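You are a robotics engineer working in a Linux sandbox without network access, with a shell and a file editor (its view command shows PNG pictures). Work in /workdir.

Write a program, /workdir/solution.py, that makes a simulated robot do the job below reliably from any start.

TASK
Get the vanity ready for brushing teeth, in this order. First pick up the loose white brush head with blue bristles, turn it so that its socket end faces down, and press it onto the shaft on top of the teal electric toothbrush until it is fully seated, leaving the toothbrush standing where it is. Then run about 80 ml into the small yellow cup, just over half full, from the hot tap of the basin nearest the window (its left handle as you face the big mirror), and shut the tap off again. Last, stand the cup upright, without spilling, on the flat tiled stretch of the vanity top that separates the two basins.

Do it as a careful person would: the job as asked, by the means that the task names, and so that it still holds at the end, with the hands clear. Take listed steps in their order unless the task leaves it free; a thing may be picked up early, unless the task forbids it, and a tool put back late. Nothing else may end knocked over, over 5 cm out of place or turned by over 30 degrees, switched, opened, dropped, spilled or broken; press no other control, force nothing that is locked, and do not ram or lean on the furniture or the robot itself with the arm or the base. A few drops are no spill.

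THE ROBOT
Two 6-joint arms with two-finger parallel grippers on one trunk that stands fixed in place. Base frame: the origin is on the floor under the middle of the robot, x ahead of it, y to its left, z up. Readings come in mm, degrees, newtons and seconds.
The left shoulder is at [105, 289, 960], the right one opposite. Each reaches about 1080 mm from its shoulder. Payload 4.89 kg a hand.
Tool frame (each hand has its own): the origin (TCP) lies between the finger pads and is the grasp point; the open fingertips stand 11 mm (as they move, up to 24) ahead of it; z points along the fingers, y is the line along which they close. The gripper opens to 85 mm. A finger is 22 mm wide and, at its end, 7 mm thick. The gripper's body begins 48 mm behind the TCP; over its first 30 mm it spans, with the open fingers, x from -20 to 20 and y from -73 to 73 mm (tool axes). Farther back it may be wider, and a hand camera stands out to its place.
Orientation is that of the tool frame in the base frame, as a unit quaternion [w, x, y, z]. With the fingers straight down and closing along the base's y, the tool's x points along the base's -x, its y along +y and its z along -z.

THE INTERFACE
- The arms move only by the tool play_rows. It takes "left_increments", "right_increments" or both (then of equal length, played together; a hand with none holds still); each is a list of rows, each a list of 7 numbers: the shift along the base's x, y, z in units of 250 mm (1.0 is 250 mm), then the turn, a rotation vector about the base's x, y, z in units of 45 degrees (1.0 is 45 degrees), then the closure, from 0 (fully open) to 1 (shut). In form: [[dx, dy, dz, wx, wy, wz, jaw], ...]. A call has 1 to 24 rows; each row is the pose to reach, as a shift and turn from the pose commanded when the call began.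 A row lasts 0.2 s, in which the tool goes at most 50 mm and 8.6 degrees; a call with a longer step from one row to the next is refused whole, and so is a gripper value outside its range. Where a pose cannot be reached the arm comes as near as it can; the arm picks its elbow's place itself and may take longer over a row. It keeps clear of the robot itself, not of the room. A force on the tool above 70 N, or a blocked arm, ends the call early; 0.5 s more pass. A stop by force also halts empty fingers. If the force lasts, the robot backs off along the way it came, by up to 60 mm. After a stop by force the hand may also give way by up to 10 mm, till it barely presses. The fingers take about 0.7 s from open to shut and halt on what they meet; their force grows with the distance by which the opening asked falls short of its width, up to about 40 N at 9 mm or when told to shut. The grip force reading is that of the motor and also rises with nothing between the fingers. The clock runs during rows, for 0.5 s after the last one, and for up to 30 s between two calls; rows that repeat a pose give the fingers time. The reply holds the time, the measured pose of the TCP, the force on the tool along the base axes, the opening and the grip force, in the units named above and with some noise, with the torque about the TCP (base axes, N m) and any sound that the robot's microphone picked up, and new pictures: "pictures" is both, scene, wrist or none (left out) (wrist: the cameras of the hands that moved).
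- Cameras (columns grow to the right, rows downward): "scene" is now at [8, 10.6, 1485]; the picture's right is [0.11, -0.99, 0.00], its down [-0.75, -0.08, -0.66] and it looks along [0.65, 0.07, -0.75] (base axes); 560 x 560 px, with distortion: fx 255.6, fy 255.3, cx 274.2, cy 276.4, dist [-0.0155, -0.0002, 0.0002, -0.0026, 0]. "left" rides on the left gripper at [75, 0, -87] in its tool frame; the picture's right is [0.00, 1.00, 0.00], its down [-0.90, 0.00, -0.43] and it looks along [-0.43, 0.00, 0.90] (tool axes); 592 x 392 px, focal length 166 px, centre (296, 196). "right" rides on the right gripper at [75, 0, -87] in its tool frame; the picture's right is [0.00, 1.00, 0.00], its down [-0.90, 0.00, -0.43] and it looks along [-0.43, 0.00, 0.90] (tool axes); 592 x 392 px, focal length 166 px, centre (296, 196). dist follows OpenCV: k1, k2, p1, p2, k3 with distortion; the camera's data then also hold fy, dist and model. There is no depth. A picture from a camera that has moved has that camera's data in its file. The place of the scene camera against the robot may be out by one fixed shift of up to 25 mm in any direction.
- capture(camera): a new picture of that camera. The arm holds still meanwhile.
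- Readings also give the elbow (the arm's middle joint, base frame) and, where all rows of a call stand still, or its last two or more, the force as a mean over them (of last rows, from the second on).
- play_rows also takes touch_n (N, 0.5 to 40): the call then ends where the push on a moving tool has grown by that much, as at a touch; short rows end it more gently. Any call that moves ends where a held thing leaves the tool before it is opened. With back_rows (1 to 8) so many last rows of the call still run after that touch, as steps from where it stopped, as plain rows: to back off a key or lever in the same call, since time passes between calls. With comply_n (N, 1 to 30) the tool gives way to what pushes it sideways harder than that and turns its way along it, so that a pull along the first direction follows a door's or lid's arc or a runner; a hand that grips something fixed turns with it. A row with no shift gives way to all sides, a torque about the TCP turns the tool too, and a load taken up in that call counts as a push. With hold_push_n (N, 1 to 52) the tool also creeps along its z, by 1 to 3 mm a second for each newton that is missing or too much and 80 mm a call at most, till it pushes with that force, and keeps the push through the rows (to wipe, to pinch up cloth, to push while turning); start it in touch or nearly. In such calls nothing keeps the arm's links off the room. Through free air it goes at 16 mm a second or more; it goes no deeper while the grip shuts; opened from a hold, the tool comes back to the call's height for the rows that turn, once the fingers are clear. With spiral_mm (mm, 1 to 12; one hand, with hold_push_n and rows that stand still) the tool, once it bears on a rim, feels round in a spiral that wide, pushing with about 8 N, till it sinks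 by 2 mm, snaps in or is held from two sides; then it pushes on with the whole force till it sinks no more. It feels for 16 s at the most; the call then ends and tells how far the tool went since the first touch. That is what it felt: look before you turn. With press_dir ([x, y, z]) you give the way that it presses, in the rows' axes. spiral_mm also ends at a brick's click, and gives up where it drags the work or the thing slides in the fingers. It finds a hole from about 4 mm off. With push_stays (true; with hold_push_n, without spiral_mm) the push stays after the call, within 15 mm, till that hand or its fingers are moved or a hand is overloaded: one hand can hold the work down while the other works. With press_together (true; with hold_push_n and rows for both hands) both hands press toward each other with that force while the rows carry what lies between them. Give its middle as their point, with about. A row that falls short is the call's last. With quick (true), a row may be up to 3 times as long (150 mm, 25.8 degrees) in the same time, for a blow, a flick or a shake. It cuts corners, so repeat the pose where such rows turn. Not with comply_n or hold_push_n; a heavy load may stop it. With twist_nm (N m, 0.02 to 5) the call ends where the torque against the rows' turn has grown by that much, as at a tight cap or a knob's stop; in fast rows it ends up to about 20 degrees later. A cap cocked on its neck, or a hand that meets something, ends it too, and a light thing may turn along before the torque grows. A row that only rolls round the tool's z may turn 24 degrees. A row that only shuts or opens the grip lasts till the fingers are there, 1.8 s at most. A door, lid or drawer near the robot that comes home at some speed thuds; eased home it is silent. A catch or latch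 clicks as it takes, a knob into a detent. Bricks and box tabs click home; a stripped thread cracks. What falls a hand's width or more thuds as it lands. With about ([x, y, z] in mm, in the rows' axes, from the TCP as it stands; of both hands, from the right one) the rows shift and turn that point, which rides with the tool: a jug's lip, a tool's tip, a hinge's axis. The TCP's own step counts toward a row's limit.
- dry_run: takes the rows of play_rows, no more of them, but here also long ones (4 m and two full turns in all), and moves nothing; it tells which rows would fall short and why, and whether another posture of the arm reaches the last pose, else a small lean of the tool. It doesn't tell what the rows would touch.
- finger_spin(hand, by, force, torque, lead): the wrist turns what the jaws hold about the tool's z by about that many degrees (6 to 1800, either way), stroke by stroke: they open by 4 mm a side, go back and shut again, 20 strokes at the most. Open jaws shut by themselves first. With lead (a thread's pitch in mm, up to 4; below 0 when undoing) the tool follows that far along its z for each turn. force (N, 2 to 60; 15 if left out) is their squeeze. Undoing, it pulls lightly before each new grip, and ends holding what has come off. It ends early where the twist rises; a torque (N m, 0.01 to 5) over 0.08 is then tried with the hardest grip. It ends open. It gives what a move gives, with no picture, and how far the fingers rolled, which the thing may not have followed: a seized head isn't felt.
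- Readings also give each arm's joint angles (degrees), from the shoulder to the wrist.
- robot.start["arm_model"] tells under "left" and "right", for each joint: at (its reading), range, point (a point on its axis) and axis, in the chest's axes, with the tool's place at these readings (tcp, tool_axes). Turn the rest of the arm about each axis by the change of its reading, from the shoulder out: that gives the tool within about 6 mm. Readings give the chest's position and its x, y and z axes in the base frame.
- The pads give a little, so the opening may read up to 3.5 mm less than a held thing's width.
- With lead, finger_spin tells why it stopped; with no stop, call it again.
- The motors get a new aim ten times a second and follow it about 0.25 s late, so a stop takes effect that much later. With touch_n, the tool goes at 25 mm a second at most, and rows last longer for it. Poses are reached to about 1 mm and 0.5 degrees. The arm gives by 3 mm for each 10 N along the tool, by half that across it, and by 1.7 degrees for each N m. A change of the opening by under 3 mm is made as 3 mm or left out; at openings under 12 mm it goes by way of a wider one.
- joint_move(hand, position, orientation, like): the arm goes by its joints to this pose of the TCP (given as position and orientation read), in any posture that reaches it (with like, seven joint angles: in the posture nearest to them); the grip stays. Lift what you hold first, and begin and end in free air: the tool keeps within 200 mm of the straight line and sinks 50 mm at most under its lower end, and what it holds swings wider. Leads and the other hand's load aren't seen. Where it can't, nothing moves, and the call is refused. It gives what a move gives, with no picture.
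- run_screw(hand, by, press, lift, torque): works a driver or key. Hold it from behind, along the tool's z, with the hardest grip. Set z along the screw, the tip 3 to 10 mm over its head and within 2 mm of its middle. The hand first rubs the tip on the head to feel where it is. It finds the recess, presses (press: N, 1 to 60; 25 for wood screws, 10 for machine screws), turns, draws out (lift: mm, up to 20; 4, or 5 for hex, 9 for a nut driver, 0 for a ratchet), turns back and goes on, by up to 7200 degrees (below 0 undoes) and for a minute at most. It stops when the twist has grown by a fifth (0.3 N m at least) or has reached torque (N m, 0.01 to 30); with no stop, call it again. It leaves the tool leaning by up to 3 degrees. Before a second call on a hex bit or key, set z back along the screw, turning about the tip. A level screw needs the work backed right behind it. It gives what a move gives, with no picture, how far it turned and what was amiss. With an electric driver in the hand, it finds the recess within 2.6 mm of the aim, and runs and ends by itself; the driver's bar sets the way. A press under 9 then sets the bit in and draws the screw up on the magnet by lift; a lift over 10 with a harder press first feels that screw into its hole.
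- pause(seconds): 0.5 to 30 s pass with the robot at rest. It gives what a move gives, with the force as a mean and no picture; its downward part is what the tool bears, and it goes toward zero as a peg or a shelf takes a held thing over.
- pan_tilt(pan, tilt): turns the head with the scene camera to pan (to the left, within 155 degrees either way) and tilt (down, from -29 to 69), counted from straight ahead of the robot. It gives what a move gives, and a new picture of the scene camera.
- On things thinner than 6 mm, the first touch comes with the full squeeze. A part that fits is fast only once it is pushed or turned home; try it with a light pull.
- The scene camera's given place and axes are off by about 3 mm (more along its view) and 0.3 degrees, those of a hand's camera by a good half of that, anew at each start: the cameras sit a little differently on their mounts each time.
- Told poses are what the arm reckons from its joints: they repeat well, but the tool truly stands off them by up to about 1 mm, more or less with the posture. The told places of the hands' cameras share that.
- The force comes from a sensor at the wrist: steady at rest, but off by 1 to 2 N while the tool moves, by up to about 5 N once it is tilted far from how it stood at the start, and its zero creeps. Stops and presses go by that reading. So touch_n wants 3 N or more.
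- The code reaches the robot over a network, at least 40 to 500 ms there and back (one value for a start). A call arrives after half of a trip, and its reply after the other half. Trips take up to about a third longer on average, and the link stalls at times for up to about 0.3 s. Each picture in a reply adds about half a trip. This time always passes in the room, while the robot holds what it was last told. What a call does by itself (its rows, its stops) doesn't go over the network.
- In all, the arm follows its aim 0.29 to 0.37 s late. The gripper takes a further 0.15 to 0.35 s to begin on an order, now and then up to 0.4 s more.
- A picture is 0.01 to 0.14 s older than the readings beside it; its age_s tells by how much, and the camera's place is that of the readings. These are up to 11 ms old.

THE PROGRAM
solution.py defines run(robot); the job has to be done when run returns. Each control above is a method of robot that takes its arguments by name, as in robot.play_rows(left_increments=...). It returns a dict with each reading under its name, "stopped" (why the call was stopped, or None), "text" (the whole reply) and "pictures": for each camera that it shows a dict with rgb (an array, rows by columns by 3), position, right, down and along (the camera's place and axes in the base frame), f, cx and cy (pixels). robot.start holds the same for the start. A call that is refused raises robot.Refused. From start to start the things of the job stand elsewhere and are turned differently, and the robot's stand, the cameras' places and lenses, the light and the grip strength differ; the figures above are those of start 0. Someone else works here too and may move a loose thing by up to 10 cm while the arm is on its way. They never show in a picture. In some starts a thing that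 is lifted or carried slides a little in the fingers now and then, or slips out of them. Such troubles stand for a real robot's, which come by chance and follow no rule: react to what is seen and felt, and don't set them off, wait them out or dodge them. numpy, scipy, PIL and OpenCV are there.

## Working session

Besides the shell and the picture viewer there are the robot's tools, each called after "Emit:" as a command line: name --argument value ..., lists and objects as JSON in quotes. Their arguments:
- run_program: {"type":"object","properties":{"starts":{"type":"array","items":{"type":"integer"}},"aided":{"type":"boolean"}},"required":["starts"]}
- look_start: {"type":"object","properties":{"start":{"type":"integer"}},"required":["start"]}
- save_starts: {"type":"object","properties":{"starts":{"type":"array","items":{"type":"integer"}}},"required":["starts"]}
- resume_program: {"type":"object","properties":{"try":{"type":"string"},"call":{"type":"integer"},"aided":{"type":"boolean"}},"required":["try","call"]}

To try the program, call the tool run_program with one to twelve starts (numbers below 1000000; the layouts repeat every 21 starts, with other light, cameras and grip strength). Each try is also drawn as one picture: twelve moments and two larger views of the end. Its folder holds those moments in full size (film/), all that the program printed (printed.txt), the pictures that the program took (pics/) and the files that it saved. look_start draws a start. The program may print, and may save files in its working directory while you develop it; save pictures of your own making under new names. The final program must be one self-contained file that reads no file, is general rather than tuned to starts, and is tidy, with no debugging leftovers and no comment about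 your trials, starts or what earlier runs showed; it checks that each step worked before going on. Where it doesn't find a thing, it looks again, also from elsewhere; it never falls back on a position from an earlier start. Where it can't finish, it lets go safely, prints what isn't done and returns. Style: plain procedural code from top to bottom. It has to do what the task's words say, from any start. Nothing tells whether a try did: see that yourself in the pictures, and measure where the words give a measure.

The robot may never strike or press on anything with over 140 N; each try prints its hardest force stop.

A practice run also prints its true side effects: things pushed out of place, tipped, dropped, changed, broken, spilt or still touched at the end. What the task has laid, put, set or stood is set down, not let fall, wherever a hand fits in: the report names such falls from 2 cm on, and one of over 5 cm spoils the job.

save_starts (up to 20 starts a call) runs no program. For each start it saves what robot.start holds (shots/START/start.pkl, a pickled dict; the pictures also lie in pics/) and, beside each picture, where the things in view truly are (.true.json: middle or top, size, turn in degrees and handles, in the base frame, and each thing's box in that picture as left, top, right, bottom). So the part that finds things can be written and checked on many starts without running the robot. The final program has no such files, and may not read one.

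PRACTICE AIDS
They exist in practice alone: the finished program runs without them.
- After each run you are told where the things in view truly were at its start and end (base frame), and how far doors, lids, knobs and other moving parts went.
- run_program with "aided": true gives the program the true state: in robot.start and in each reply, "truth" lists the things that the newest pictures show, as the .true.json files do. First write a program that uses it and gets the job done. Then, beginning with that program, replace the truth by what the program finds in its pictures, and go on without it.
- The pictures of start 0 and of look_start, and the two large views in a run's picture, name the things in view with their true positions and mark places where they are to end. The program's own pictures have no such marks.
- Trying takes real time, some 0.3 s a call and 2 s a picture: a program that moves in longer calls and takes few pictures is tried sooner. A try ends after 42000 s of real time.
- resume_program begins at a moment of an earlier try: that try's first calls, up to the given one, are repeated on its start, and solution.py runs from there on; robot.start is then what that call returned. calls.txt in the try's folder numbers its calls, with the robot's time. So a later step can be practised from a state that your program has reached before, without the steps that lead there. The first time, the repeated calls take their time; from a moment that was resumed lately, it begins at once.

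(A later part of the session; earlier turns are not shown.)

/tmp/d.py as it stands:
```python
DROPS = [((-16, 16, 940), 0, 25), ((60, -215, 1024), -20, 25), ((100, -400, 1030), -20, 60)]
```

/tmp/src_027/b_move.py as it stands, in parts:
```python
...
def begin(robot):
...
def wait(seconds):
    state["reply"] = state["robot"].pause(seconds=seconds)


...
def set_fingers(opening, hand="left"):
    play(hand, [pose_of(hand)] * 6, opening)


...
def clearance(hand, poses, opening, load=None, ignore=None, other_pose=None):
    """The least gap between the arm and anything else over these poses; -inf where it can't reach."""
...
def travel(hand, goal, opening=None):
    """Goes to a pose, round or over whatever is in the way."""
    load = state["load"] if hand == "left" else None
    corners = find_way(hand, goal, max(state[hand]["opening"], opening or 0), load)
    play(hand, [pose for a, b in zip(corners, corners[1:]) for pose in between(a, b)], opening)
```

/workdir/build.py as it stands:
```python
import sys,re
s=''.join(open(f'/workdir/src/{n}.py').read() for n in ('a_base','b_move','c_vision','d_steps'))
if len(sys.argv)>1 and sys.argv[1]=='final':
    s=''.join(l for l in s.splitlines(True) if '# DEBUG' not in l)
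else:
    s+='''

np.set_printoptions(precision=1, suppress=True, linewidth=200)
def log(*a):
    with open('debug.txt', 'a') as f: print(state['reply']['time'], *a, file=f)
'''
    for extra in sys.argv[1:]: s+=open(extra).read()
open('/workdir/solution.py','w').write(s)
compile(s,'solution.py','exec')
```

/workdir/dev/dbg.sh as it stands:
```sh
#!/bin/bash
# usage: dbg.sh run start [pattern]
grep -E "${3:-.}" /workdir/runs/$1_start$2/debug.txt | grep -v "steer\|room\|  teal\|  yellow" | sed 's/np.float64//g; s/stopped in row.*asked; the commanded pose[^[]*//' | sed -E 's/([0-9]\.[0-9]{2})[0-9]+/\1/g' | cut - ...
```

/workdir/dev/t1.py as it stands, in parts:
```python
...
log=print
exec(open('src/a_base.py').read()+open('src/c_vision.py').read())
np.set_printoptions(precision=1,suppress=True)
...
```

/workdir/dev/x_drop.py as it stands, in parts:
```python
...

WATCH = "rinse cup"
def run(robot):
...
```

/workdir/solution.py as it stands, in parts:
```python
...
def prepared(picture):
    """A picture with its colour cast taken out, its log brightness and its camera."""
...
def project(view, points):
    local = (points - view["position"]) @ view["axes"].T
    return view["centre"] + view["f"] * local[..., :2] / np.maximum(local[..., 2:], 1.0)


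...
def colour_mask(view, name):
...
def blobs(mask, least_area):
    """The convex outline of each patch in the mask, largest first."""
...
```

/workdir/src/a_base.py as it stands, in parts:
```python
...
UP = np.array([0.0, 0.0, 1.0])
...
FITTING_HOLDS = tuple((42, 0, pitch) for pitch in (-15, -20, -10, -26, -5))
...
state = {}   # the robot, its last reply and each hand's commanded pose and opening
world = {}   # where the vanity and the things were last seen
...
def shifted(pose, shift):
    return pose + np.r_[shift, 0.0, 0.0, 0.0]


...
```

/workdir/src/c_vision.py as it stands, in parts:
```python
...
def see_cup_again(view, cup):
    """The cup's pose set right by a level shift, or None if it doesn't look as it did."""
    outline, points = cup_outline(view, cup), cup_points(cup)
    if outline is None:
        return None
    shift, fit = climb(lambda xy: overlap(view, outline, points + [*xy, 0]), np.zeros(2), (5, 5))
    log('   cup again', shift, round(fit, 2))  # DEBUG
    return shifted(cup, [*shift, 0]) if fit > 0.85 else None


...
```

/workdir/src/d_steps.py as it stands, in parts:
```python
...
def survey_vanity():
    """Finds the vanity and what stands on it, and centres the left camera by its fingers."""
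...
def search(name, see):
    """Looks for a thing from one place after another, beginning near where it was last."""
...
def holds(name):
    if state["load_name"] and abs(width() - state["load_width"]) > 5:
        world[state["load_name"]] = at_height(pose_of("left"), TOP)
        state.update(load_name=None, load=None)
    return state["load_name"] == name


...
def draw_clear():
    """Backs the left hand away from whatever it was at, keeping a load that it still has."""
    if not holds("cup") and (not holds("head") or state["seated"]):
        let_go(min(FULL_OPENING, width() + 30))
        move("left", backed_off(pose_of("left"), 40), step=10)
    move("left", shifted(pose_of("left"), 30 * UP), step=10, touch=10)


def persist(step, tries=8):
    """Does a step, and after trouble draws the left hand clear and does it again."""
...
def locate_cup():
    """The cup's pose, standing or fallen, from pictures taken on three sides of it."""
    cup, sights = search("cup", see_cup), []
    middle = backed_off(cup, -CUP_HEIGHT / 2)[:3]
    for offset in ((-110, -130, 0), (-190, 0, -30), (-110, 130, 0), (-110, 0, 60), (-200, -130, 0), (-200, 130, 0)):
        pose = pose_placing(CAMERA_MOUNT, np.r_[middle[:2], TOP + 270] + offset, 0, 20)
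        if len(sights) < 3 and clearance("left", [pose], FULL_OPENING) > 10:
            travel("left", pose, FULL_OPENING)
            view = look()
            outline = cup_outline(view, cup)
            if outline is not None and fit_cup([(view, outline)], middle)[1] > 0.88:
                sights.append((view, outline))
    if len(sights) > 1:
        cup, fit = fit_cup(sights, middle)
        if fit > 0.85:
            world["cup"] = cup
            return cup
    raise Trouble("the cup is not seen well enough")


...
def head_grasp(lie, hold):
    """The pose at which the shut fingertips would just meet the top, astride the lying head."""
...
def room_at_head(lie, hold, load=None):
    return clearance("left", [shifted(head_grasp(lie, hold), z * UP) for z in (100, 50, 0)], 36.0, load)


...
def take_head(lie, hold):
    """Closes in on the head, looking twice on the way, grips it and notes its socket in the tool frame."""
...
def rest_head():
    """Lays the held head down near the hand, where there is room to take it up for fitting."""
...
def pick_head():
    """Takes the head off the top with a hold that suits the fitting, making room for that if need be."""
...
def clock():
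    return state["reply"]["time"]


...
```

```bash
cd /workdir; dev/dbg.sh 029 106 "TRUE|DROP|cup fit|cup hold|stop|grip|set down|cup again" | awk '/TRUE/{t=$0; sub(/^[^ ]* /,"",t); if(t==last) next; last=t} {print}' | cut -c1-190 | head -90
```

```text
7.4 TRUE {'centre': [837.0, 278.0, 948.0], 'yaw': 31.0, 'tilt': 0, 'foot_top_z': [913.0, 983.0]}
16.8    cup fit 1 [ 854.1  280.5  940.  -166.1  132.7    0. ] 0.95 [(0.94)]
20.0    cup fit 1 [834.4 275.4 979.5  82.9   1.8   0. ] 0.93 [(0.93)]
23.3    cup fit 1 [833.  277.9 981.7 163.    1.6   0. ] 0.96 [(0.90)]
26.4    cup fit 1 [836.  279.5 979.7 -11.2  -2.1   0. ] 0.97 [(0.91)]
26.4    cup fit 3 [ 836.7  278.3  977.6 -172.1    1.9    0. ] 0.95 [(0.83)]
32.1    cup again [-4.7  1.4] 0.96
33.6    cup again [0.4 0.1] 0.96
39.3    grip cup 65.2 23.4
50.6 DROPPED (-16, 16, 940)
58.1 TRUE {'centre': [700.0, 677.0, 818.0], 'yaw': 161.0, 'tilt': 74, 'foot_top_z': [764.0, 871.0]}
58.1    cup fit 1 [ 698.3  705.5  818.2 -103.3  107.6    0. ] 0.94 [(0.93)]
62.9    cup fit 1 [691.  691.4 853.2 -88.9  43.    0. ] 0.94 [(0.93)]
66.5    cup fit 1 [690.2 707.  840.5 -95.9  70.3   0. ] 0.96 [(0.92)]
70.8    cup fit 1 [696.5 709.7 836.  -95.7  68.    0. ] 0.94 [(0.92)]
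70.8    cup fit 3 [695.3 702.6 835.6 -92.4  57.8   0. ] 0.90 [(0.87)]
70.8    cup hold [695.3 702.6 835.6  87.6 -57.8   0. ] 57.81
78.9    cup again [ 5.2 -0.2] 0.86
80.4    cup again [0.8 1.4] 0.84
89.8    cup fit 1 [692.8 700.1 842.  -91.   53.5   0. ] 0.95 [(0.94)]
93.3    cup fit 1 [691.9 692.  852.8 -89.6  43.6   0. ] 0.93 [(0.93)]
97.1    cup fit 1 [689.6 707.1 841.4 -95.   70.2   0. ] 0.95 [(0.83)]
101.0    cup fit 1 [698.2 706.8 829.1 -95.9  68.5   0. ] 0.95 [(0.94)]
101.0    cup fit 3 [695.4 702.9 834.9 -91.8  58.5   0. ] 0.89 [(0.87)]
101.0    cup hold [695.4 702.9 834.9  88.2 -58.5   0. ] 58.51
110.2    cup again [4.9 0.5] 0.86
111.7    cup again [0.5 0.4] 0.82
121.1    cup fit 1 [696.4 704.7 831.4 -95.7  64.3   0. ] 0.96 [(0.94)]
124.9    cup fit 1 [ 697.7  699.1  827.9 -102.    92.6    0. ] 0.94 [(0.93)]
128.8    cup fit 1 [688.  705.9 842.  -94.9  69.5   0. ] 0.95 [(0.91)]
132.7    cup fit 1 [695.4 710.  839.8 -95.5  65.7   0. ] 0.95 [(0.93)]
132.7    cup fit 3 [698.2 707.8 829.2 -96.9  69.6   0. ] 0.88 [(0.86)]
132.7    cup hold [698.2 707.8 829.2  83.1 -69.6   0. ] 69.61
140.7    cup again [ 3.7 -1.4] 0.89
142.2    cup again [ 0.8 -1.2] 0.9
148.0    grip cup 62.7 23.6
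167.8 stop left [549.3 897.6 946.5] [-0.1, -0.6, 0.8]
167.8    set down 2.50
175.1 TRUE {'centre': [533.0, 901.0, 940.0], 'yaw': 56.0, 'tilt': 84, 'foot_top_z': [893.0, 986.0]}
175.1    cup fit 1 [ 545.   896.4  926.8   19.9 -154.2    0. ] 0.94 [(0.92)]
179.3    cup fit 1 [556.8 882.7 941.5 152.5  91.5   0. ] 0.97 [(0.92)]
182.6    cup fit 1 [555.1 886.8 939.4 155.1  97.8   0. ] 0.97 [(0.90)]
186.2    cup fit 1 [555.4 882.7 955.  147.8  80.8   0. ] 0.95 [(0.87)]
186.2    cup fit 3 [558.9 884.2 938.9 151.   89.7   0. ] 0.95 [(0.85)]
186.2    cup hold [558.9 884.2 938.9 -29.  -89.7   0. ] 44.69
194.2    cup again [0.1 2. ] 0.88
195.7    cup again [-3.4  1.2] 0.89
201.5    grip cup 60.5 23.6
209.4 stop left [560.1 890.9 979. ] [0.0, 0.3, 0.4]
209.4    set down -4.09
216.7 TRUE {'centre': [563.0, 893.0, 948.0], 'yaw': 71.0, 'tilt': 0, 'foot_top_z': [913.0, 983.0]}
216.7    cup fit 1 [560.5 910.2 897.3  -5.  171.5   0. ] 0.94 [(0.87)]
219.7    cup fit 1 [558.7 888.8 985.7 105.5   1.7   0. ] 0.97 [(0.88)]
222.4    cup fit 1 [ 555.8  889.8  984.1 -142.5   -2.1    0. ] 0.97 [(0.89)]
222.4    cup fit 2 [560.5 891.8 982.4   0.1  -1.7   0. ] 0.96 [(0.85)]
227.8    cup fit 1 [561.9 890.4 980.1  26.2   1.4   0. ] 0.93 [(0.92)]
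230.9    cup fit 1 [558.2 888.  986.1  62.3   1.6   0. ] 0.97 [(0.86)]
234.4    cup fit 1 [561.8 892.6 980.5  -7.9  -2.5   0. ] 0.97 [(0.90)]
237.4    cup fit 1 [602.1 883.2 899.2 138.4 144.5   0. ] 0.89 [(0.89)]
237.4    cup fit 3 [ 562.5  892.8  980.1 -176.3    1.7    0. ] 0.88 [(0.74)]
243.1    cup again [-4.  -0.7] 0.97
244.5    cup again [-0.6  0.9] 0.96
250.2    grip cup 62.4 23.0
265.1 DROPPED (60, -215, 1024)
271.8 TRUE {'centre': [805.0, 300.0, 940.0], 'yaw': -28.0, 'tilt': 84, 'foot_top_z': [893.0, 986.0]}
271.8    cup fit 1 [785.8 271.3 951.7  74.9  80.4   0. ] 0.95 [(0.92)]
275.7    cup fit 1 [793.4 269.1 942.1  75.2  80.9   0. ] 0.97 [(0.91)]
278.8    cup fit 1 [792.8 267.5 938.9 -95.3 -94.1   0. ] 0.96 [(0.91)]
282.5    cup fit 1 [790.2 268.8 945.2  74.2  81.1   0. ] 0.96 [(0.93)]
282.5    cup fit 3 [792.1 267.2 942.   75.1  82.5   0. ] 0.95 [(0.82)]
282.5    cup hold [792.1 267.2 942.   75.1  82.5   0. ] -52.52
289.1    cup again [ 3.  -0.7] 0.94
290.5    cup again [ 0.5 -1.7] 0.93
296.4    grip cup 60.8 23.5
303.3 stop left [799.2 236.6 984.6] [2.3, -0.2, 0.9]
303.3    set down 3.21
313.3 TRUE {'centre': [798.0, 239.0, 948.0], 'yaw': -66.0, 'tilt': 0, 'foot_top_z': [913.0, 983.0]}
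313.3    cup fit 1 [794.6 238.6 980.9  75.6   0.7   0. ] 0.98 [(0.93)]
316.2    cup fit 1 [795.8 238.4 979.5 -18.3  -0.1   0. ] 0.96 [(0.87)]
320.2    cup fit 1 [ 793.6  238.6  980.3 -130.6   -1.2    0. ] 0.97 [(0.88)]
323.0    cup fit 1 [796.7 239.1 980.3 143.    2.2   0. ] 0.98 [(0.91)]
323.0    cup fit 3 [796.7 239.  978.8 161.8   1.1   0. ] 0.96 [(0.83)]
328.9    cup fit 1 [796.  238.2 979.5 113.8   1.8   0. ] 0.98 [(0.93)]
332.1    cup fit 1 [795.9 238.2 979.5 -17.7   0.4   0. ] 0.96 [(0.87)]
335.9    cup fit 1 [793.8 238.9 980.7  60.3   1.6   0. ] 0.97 [(0.88)]
338.9    cup fit 1 [796.3 240.3 980.9 154.6   1.9   0. ] 0.97 [(0.91)]
338.9    cup fit 3 [797.1 239.2 978.7 -17.5  -1.3   0. ] 0.96 [(0.83)]
345.1    cup again [-4.3  1.6] 0.96
346.6    cup again [0.6 0.5] 0.96
352.4    grip cup 65.5 23.6
```

View /workdir/runs/029_start106/film.png

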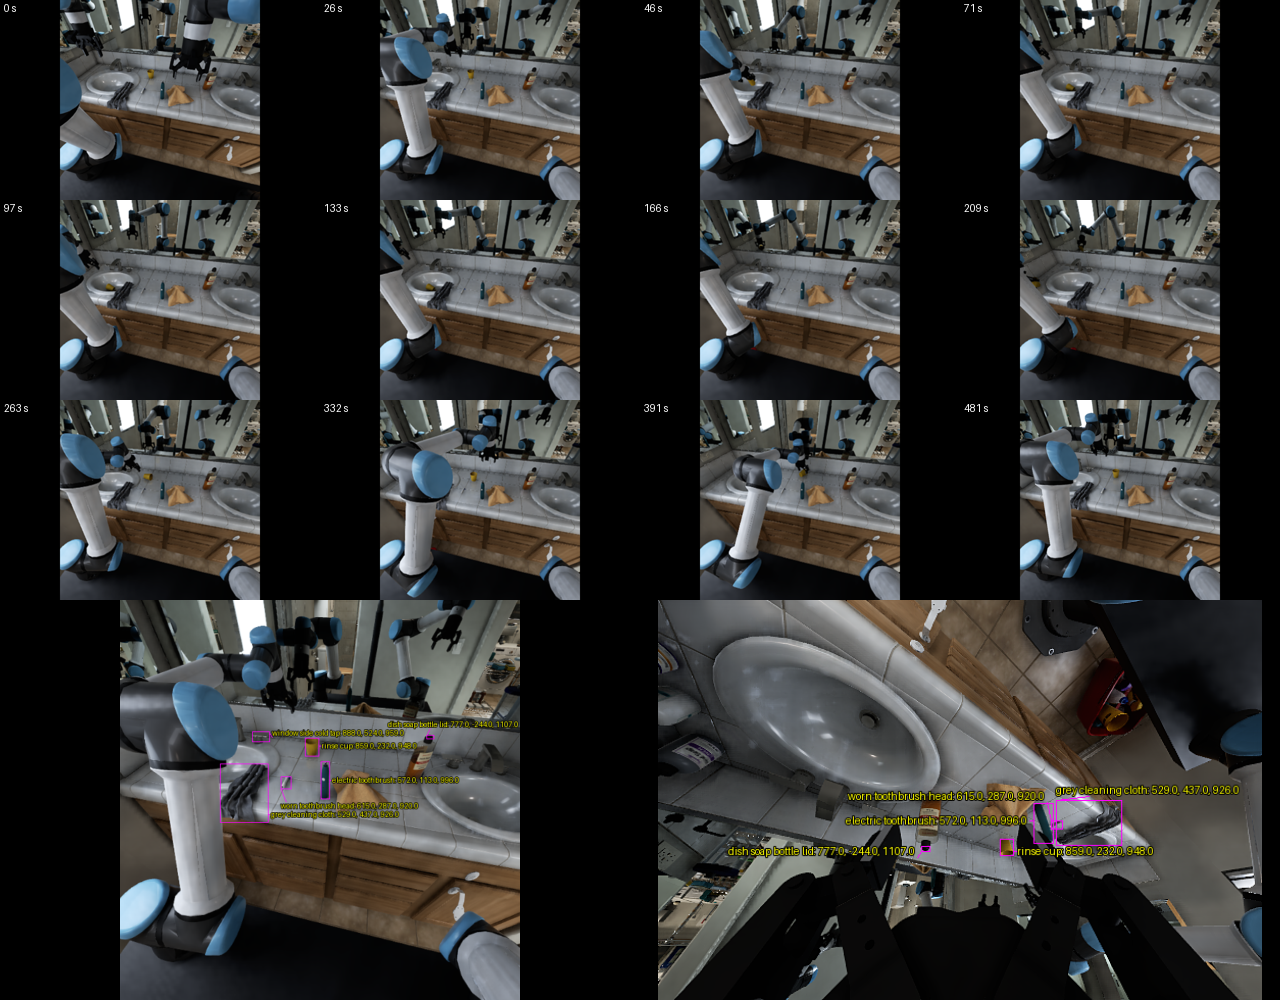

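```bash
cd /workdir && python - <<'EOF'
import sys,glob,json; sys.path.insert(0,'/workdir/dev'); sys.path.insert(0,'/workdir')
import solution as S, numpy as np, cv2
from PIL import Image
S.log=lambda *a:None
def load(p):
    d=json.load(open(p[:-4]+'.json')); d['rgb']=np.array(Image.open(p).convert('RGB')); return S.prepared(d)
ps=sorted(glob.glob('runs/029_start106/pics/*left.png'))
out=[];names=[]
for p in ps[10:20]:
    v=load(p); c=S.project(v,np.array([[700,677,818.]]))[0].astype(int)
    im=v['rgb'].clip(0,255).astype(np.uint8); r=60
    if not (r<c[0]<592-r and r<c[1]<392-r): continue
    big=cv2.resize(im[c[1]-r:c[1]+r,c[0]-r:c[0]+r],None,fx=2.5,fy=2.5,interpolation=cv2.INTER_CUBIC)
    for b in S.blobs(S.colour_mask(v,'yellow'),40): cv2.polylines(big,[((b-c+r+.5)*2.5-.5).round().astype(np.int32)],True,(255,0,255),1)
    out.append(big); names.append(p[-12:])
print(names)
while len(out)%4: out.append(out[0]*0)
Image.fromarray(np.vstack([np.hstack(out[i:i+4]) for i in range(0,len(out),4)])).save('/tmp/m.png')
EOF
```

```text
['047_left.png', '049_left.png', '052_left.png', '056_left.png', '058_left.png', '065_left.png', '067_left.png', '070_left.png', '072_left.png', '076_left.png']
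```

View /tmp/m.png

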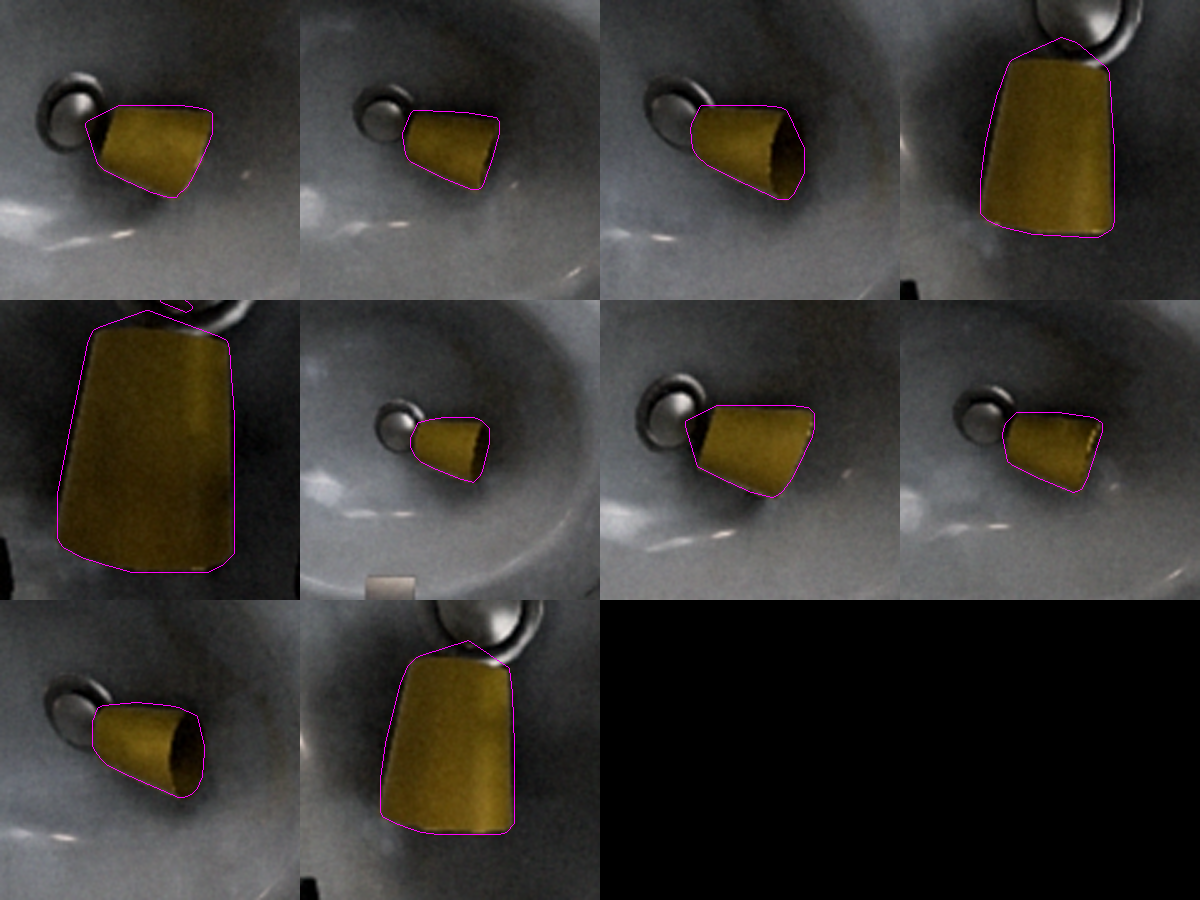

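```bash
cd /workdir && python - <<'EOF'
p='src/c_vision.py'; s=open(p).read()
s=s.replace("    return shifted(cup, [*shift, 0]) if fit > 0.85 else None","    return shifted(cup, [*shift, 0]) if fit > (0.85 if cup[4] == 0 else 0.78) else None")
open(p,'w').write(s)
p='src/d_steps.py'; s=open(p).read()
s=s.replace('''        if fit > 0.85:
            world["cup"] = cup''','''        if fit > 0.83:
            world["cup"] = cup''')
open(p,'w').write(s)
s=open('dev/x_drop.py').read()
s=s[:s.index('WATCH = "rinse cup"')]+'''WATCH = "toothbrush head"
def run(robot):
    begin(robot)
    survey_vanity()
    for place, heading in DROPS:
        try:
            t0 = clock()
            def again():
                if holds("head") and state["hold"] not in FITTING_HOLDS: rest_head()
                if not holds("head"): pick_head()
            persist(again, 3)
            print("in hand after", round(clock() - t0), state["hold"])
            lie = np.r_[place, heading]
            opts = [head_grasp(lie, state["hold"])]
            pose = shifted(opts[0], 30 * UP)
            if clearance("left", [pose], 20.0, state["load"]) < 0:
                print("cannot drop at", place, heading, clearance("left", [pose], 20.0, state["load"])); continue
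            travel("left", pose)
            set_fingers(40.0); wait(1)
            log("DROPPED", place, heading); print("dropped", place, heading)
            holds("head"); draw_clear()
        except Trouble as e:
            print(place, "FAILED", e); return
    persist(fit_head)
'''
open('dev/x_hdrop.py','w').write(s)
EOF
echo 'DROPS = [((690, 250), 95), ((560, 240), -110), ((880, 200), 140), ((500, 190), -40)]' > /tmp/d.py; python build.py dev/x_hdrop.py /tmp/d.py
```

```text
(no output)
```

Emit:
resume_program --try "027_start106" --call 1 --aided true

```text
start 106: the program ran to its end; ended at 143 s after 88 calls; force stops 0; side effects: none; picture: runs/030_start106/film.png
truly, at the start (base frame, mm): electric toothbrush middle [572.0, 113.0, 996.0], turned -102.0 degrees; rinse cup middle [837.0, 278.0, 948.0], turned 31.0 degrees; vanity top top [720.0, 40.0, 913.0], turned 0.0 degrees; grey cleaning cloth middle [529.0, 437.0, 926.0], its own corners [[425.0, 353.0, 867.0], [670.0, 389.0, 933.0], [667.0, 468.0, 895.0], [413.0, 514.0, 874.0]], 36% lying open; orange cleaning cloth middle [627.0, -1.0, 945.0], its own corners [[594.0, -134.0, 916.0], [742.0, -11.0, 916.0], [684.0, 89.0, 916.0], [494.0, 50.0, 916.0]], 57% lying open; worn toothbrush head middle [615.0, 287.0, 920.0], turned 90.0 degrees
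truly, at the end (base frame, mm): electric toothbrush middle [572.0, 113.0, 996.0], turned -102.0 degrees; rinse cup middle [837.0, 278.0, 948.0], turned 31.0 degrees; vanity top top [720.0, 40.0, 913.0], turned 0.0 degrees; worn toothbrush head middle [574.0, 114.0, 1098.0], turned 128.0 degrees; electric toothbrush start button middle [556.0, 116.0, 1013.0], slid to -0.0 (shut 0.0, open 2.0); orange cleaning cloth middle [627.0, -1.0, 945.0], its own corners [[594.0, -134.0, 916.0], [742.0, -11.0, 916.0], [684.0, 89.0, 916.0], [494.0, 50.0, 916.0]], 57% lying open; grey cleaning cloth middle [529.0, 437.0, 926.0], its own corners [[425.0, 353.0, 867.0], [670.0, 389.0, 933.0], [667.0, 468.0, 895.0], [413.0, 514.0, 874.0]], 36% lying open; dish soap bottle lid middle [777.0, -244.0, 1107.0], turned to -0.0 degrees (shut 0.0, open 150.0)
truly, parts that move: dish soap bottle lid turns from 0 (shut) to 150 (open) degrees: -0 at the start, -0 to -0 on the way, -0 at the end; window side cold tap turns from 0 (shut) to 80 (open) degrees: 0 at the start, 0 to 0 on the way, 0 at the end; window side drain stopper slides from 0 (shut) to 8 (open) mm: 0 at the start, 0 to 0 on the way, 0 at the end; electric toothbrush start button slides from 0 (shut) to 2 (open) mm: -0 at the start, -0 to -0 on the way, -0 at the end; window side top vanity drawer slides from 0 (shut) to 350 (open) mm: 0 at the start, 0 to 0 on the way, 0 at the end; window side drain lift rod slides from 0 (shut) to 24 (open) mm: -0 at the start, -0 to -0 on the way, -0 at the end
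in hand after 21 (42, 0, -15)
dropped (690, 250) 95
in hand after 25 (42, 0, -15)
dropped (560, 240) -110
in hand after 24 (42, 0, -10)
cannot drop at (880, 200) 140 -5.593027887752093
in hand after 0 (42, 0, -10)
cannot drop at (500, 190) -40 -27.466092309893696
```

```bash
cd /workdir && python - <<'EOF'
s=open('dev/x_drop.py').read()
s=s[:s.index('WATCH = "rinse cup"')]+'''WATCH = "toothbrush head"
_press_down = press_down
def weak(force, most):
    global press_down
    if most == 20:
        press_down = _press_down
        return False
    return _press_down(force - 5, most)

def run(robot):
    global press_down
    begin(robot)
    survey_vanity()
    for hold in ((25, 180, 20), (25, 0, -48), (25, 0, 35)):
        lie = search("head", see_head)
        print("lie", lie, "room", room_at_head(lie, hold))
        if room_at_head(lie, hold) < 0:
            continue
        take_head(lie, hold)
        rest_head()
        print("laid", world["head"])
    press_down = weak
    persist(fit_head, 3)
    print(state["seated"])
'''
open('dev/x_hrest.py','w').write(s)
EOF
python build.py dev/x_hrest.py
```

```text
(no output)
```

Emit:
resume_program --try "027_start106" --call 1 --aided true

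```text
start 106: the program ran to its end; ended at 150 s after 106 calls; force stops 0; side effects: none; picture: runs/031_start106/film.png
truly, at the start (base frame, mm): electric toothbrush middle [572.0, 113.0, 996.0], turned -102.0 degrees; rinse cup middle [837.0, 278.0, 948.0], turned 31.0 degrees; vanity top top [720.0, 40.0, 913.0], turned 0.0 degrees; grey cleaning cloth middle [529.0, 437.0, 926.0], its own corners [[425.0, 353.0, 867.0], [670.0, 389.0, 933.0], [667.0, 468.0, 895.0], [413.0, 514.0, 874.0]], 36% lying open; orange cleaning cloth middle [627.0, -1.0, 945.0], its own corners [[594.0, -134.0, 916.0], [742.0, -11.0, 916.0], [684.0, 89.0, 916.0], [494.0, 50.0, 916.0]], 57% lying open; worn toothbrush head middle [615.0, 287.0, 920.0], turned 90.0 degrees
truly, at the end (base frame, mm): electric toothbrush middle [573.0, 111.0, 996.0], turned -101.0 degrees; rinse cup middle [837.0, 278.0, 948.0], turned 31.0 degrees; vanity top top [720.0, 40.0, 913.0], turned 0.0 degrees; worn toothbrush head middle [571.0, 109.0, 1098.0], turned -39.0 degrees; electric toothbrush start button middle [557.0, 114.0, 1013.0], slid to -0.0 (shut 0.0, open 2.0); orange cleaning cloth middle [627.0, -1.0, 945.0], its own corners [[594.0, -134.0, 916.0], [742.0, -11.0, 916.0], [684.0, 89.0, 916.0], [494.0, 50.0, 916.0]], 57% lying open; grey cleaning cloth middle [529.0, 437.0, 926.0], its own corners [[425.0, 353.0, 867.0], [670.0, 389.0, 933.0], [667.0, 468.0, 895.0], [413.0, 514.0, 874.0]], 36% lying open; dish soap bottle lid middle [777.0, -244.0, 1107.0], turned to -0.0 degrees (shut 0.0, open 150.0)
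truly, parts that move: dish soap bottle lid turns from 0 (shut) to 150 (open) degrees: -0 at the start, -0 to -0 on the way, -0 at the end; window side cold tap turns from 0 (shut) to 80 (open) degrees: 0 at the start, 0 to 0 on the way, 0 at the end; window side drain stopper slides from 0 (shut) to 8 (open) mm: 0 at the start, 0 to 0 on the way, 0 at the end; electric toothbrush start button slides from 0 (shut) to 2 (open) mm: -0 at the start, -0 to -0 on the way, -0 at the end; window side top vanity drawer slides from 0 (shut) to 350 (open) mm: 0 at the start, 0 to 0 on the way, 0 at the end
lie [574.5 290.1  -1.1] room -inf
lie [574.5 290.2  -1. ] room 27.64645154416769
laid [583.9 237.7   0. ]
lie [582.  238.8   0.4] room 31.699190924118625
laid [583.9 237.7   0. ]
True
```

```bash
cd /workdir && python build.py; dev/dbg.sh 031 106 "TRUE|poke|push|sank|top at|proud|stop|grip|set down|touched" | awk '/TRUE/{t=$0; sub(/^[^ ]* /,"",t); if(t==last) next; last=t} {print}' | cut -c1-150
```

```text
7.4 TRUE {'centre': [615.0, 287.0, 920.0], 'yaw': 90.0, 'tilt': 90, 'foot_top_z': [912.0, 928.0]}
28.6 stop left [620.1 289.7 937. ] [1.8, -2.0, 2.6]
28.6    touched -0.33 -0.23
33.6    grip head 14.0 23.8
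39.6 stop left [628.1 238.6 938.2] [1.5, -1.3, 1.6]
39.6    set down 0.85
46.8 TRUE {'centre': [623.0, 236.0, 920.0], 'yaw': 91.0, 'tilt': 90, 'foot_top_z': [912.0, 928.0]}
56.7 stop left [590.  238.8 938.4] [0.0, -0.3, 0.4]
56.7    touched -0.58 -0.56
61.8    grip head 14.0 24.1
66.5 stop left [595.6 237.8 939.4] [0.6, 0.3, 0.3]
66.5    set down 0.38
74.8 TRUE {'centre': [629.0, 235.0, 920.0], 'yaw': 90.0, 'tilt': 90, 'foot_top_z': [912.0, 928.0]}
84.9 stop left [638.8 239.2 938.5] [0.5, -0.4, 2.0]
84.9    touched -0.58 -0.52
90.1    grip head 14.0 23.2
94.3 TRUE {'centre': [629.0, 237.0, 939.0], 'yaw': 89.0, 'tilt': 90, 'foot_top_z': [932.0, 947.0]}
99.0 TRUE {'centre': [503.0, 98.0, 1103.0], 'yaw': -40.0, 'tilt': 0, 'foot_top_z': [1068.0, 1139.0]}
100.9 TRUE {'centre': [529.0, 71.0, 1053.0], 'yaw': -40.0, 'tilt': 0, 'foot_top_z': [1018.0, 1088.0]}
104.3 TRUE {'centre': [572.0, 112.0, 1124.0], 'yaw': -40.0, 'tilt': 0, 'foot_top_z': [1089.0, 1160.0]}
110.3 stop left [ 558.3  126.6 1119.3] [2.2, 0.3, -0.8]
110.3    poke [0. 0. 0.] [-0.1  0.4 -6. ] -0.5 [2.2, 0.3, -0.8]
111.2    push 1119.0 [1.4, 0.2, 4.2] []
112.0    push 1117.3 [1.7, 0.5, 8.6] []
112.0    sank 1.84
121.3 stop left [ 559.1  125.4 1117.3] [1.8, -0.6, -2.1]
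121.3    poke [ 0.9 -0.9  0. ] [ 0.7 -0.8 -8. ] -2.0 [1.8, -0.6, -2.1]
122.2    push 1116.9 [1.5, -0.7, 3.7] []
123.0    push 1114.5 [1.8, -0.5, 4.4] []
123.9    push 1113.5 [2.3, -0.5, 9.0] []
123.9    sank 3.63
137.3 stop left [ 570.1  114.2 1151.7] [1.5, -0.6, -1.1]
137.3    top at 6.75 6.82
138.2    push 1151.5 [1.7, -0.6, 4.9] []
139.0    push 1150.8 [2.0, -1.2, 11.9] []
139.9    push 1149.9 [1.9, -1.5, 17.5] []
140.8    push 1149.4 [1.9, -0.5, 20.8] []
141.7    push 1145.1 [2.2, -0.1, 15.7] ['heard: snap']
142.6    push 1145.0 [2.3, -0.4, 21.7] []
143.6    proud 0.12
146.6 TRUE {'centre': [571.0, 109.0, 1098.0], 'yaw': -39.0, 'tilt': 0, 'foot_top_z': [1063.0, 1134.0]}
```

```bash
cd /workdir && for r in runs/027_*; do echo -n "${r#runs/027_}: "; grep -E "poke|sank|push|holder" $r/debug.txt | sed 's/np.float64//g' | sed -E 's/([0-9]\.[0-9])[0-9]+/\1/g' | awk '/holder/{printf "hold %s | ",$3} /poke/{match($0,/\] \[[^]]*\]/); printf "P%s ", substr($0,RSTART+2,RLENGTH-2)} /push/{f=$6; gsub(/]/,"",f); printf "%s%s ", f, ($0~/snap/?"*":"")} /sank/{printf "S%s | ",$3}'; echo; done
```

```text
start100: hold -0.3 | P[-0.3 -0.2 -7.2] 4.2 6.8 4.9 6.7 11.2 S6.1 | 15.4 19.6 15.5* 21.8 
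start101: hold 1.9 | P[-0.3 -0.  -6.5] 1.9 3.0 3.3 6.7 9.9 S6.4 | 9.5* 11.3 
start106: hold 1.9 | P[-0.4  0.4 -6.1] 4.3 3.6 6.4 10.9 13.9 S6.5 | 18.9 15.2* 22.3 
start107: hold -3.8 | P[-0.   1.2 -9.3] 4.8 8.7 11.4 9.4 12.6 S5.7 | 16.0 19.8 23.4 19.8* 25.1 
start113: hold -1.6 | P[-0.3 -0.1 -5.8] 6.7 10.0 7.0 11.4 16.0 S6.1 | 21.3 25.9 19.4* 26.5 
start12: hold 1.4 | P[-0.4  0.3 -3. ] 8.6 16.5 S-0.0 | P[ 1.  -0.9 -3.3] 7.6 15.5 S-0.1 | P[-1.3  1.4 -6.9] 5.7 9.4 7.6 10.2 16.4 S6.6 | 20.0 15.4* 24.0 
start14: hold -0.8 | P[-0.3  0.7 -8.7] 3.9 3.2 5.6 8.6 13.3 S6.5 | 11.3* 16.7 
start15: 
start18: hold 2.6 | P[ 0.  0. -4.] 5.9 6.0 8.0 10.3 15.8 S6.8 | 21.7 17.0* 25.2 
start19: hold -0.4 | P[-0.4  0.2 -7.1] -2.0 -2.1 -0.6 3.8 7.2 S6.5 | 11.3 8.0* 14.6 
start20: hold 0.6 | P[-0.1  0.3 -4.5] -0.2 8.2 S-0.0 | P[ 0.1 -1.1 -4.4] 0.0 9.0 S-0.1 | P[ 0.6  1.1 -4.4] -0.4 7.3 S0.0 | P[ 1.2  0.7 -9. ] -0.6 2.8 0.7 5.2 9.1 S6.2 | 14.2 9.7* 17.8 
start5: hold 3.5 | P[-0.6  0.4 -3.6] 6.5 10.0 8.0 13.5 17.5 S6.0 | 22.4 25.7 21.2* 27.0 
```

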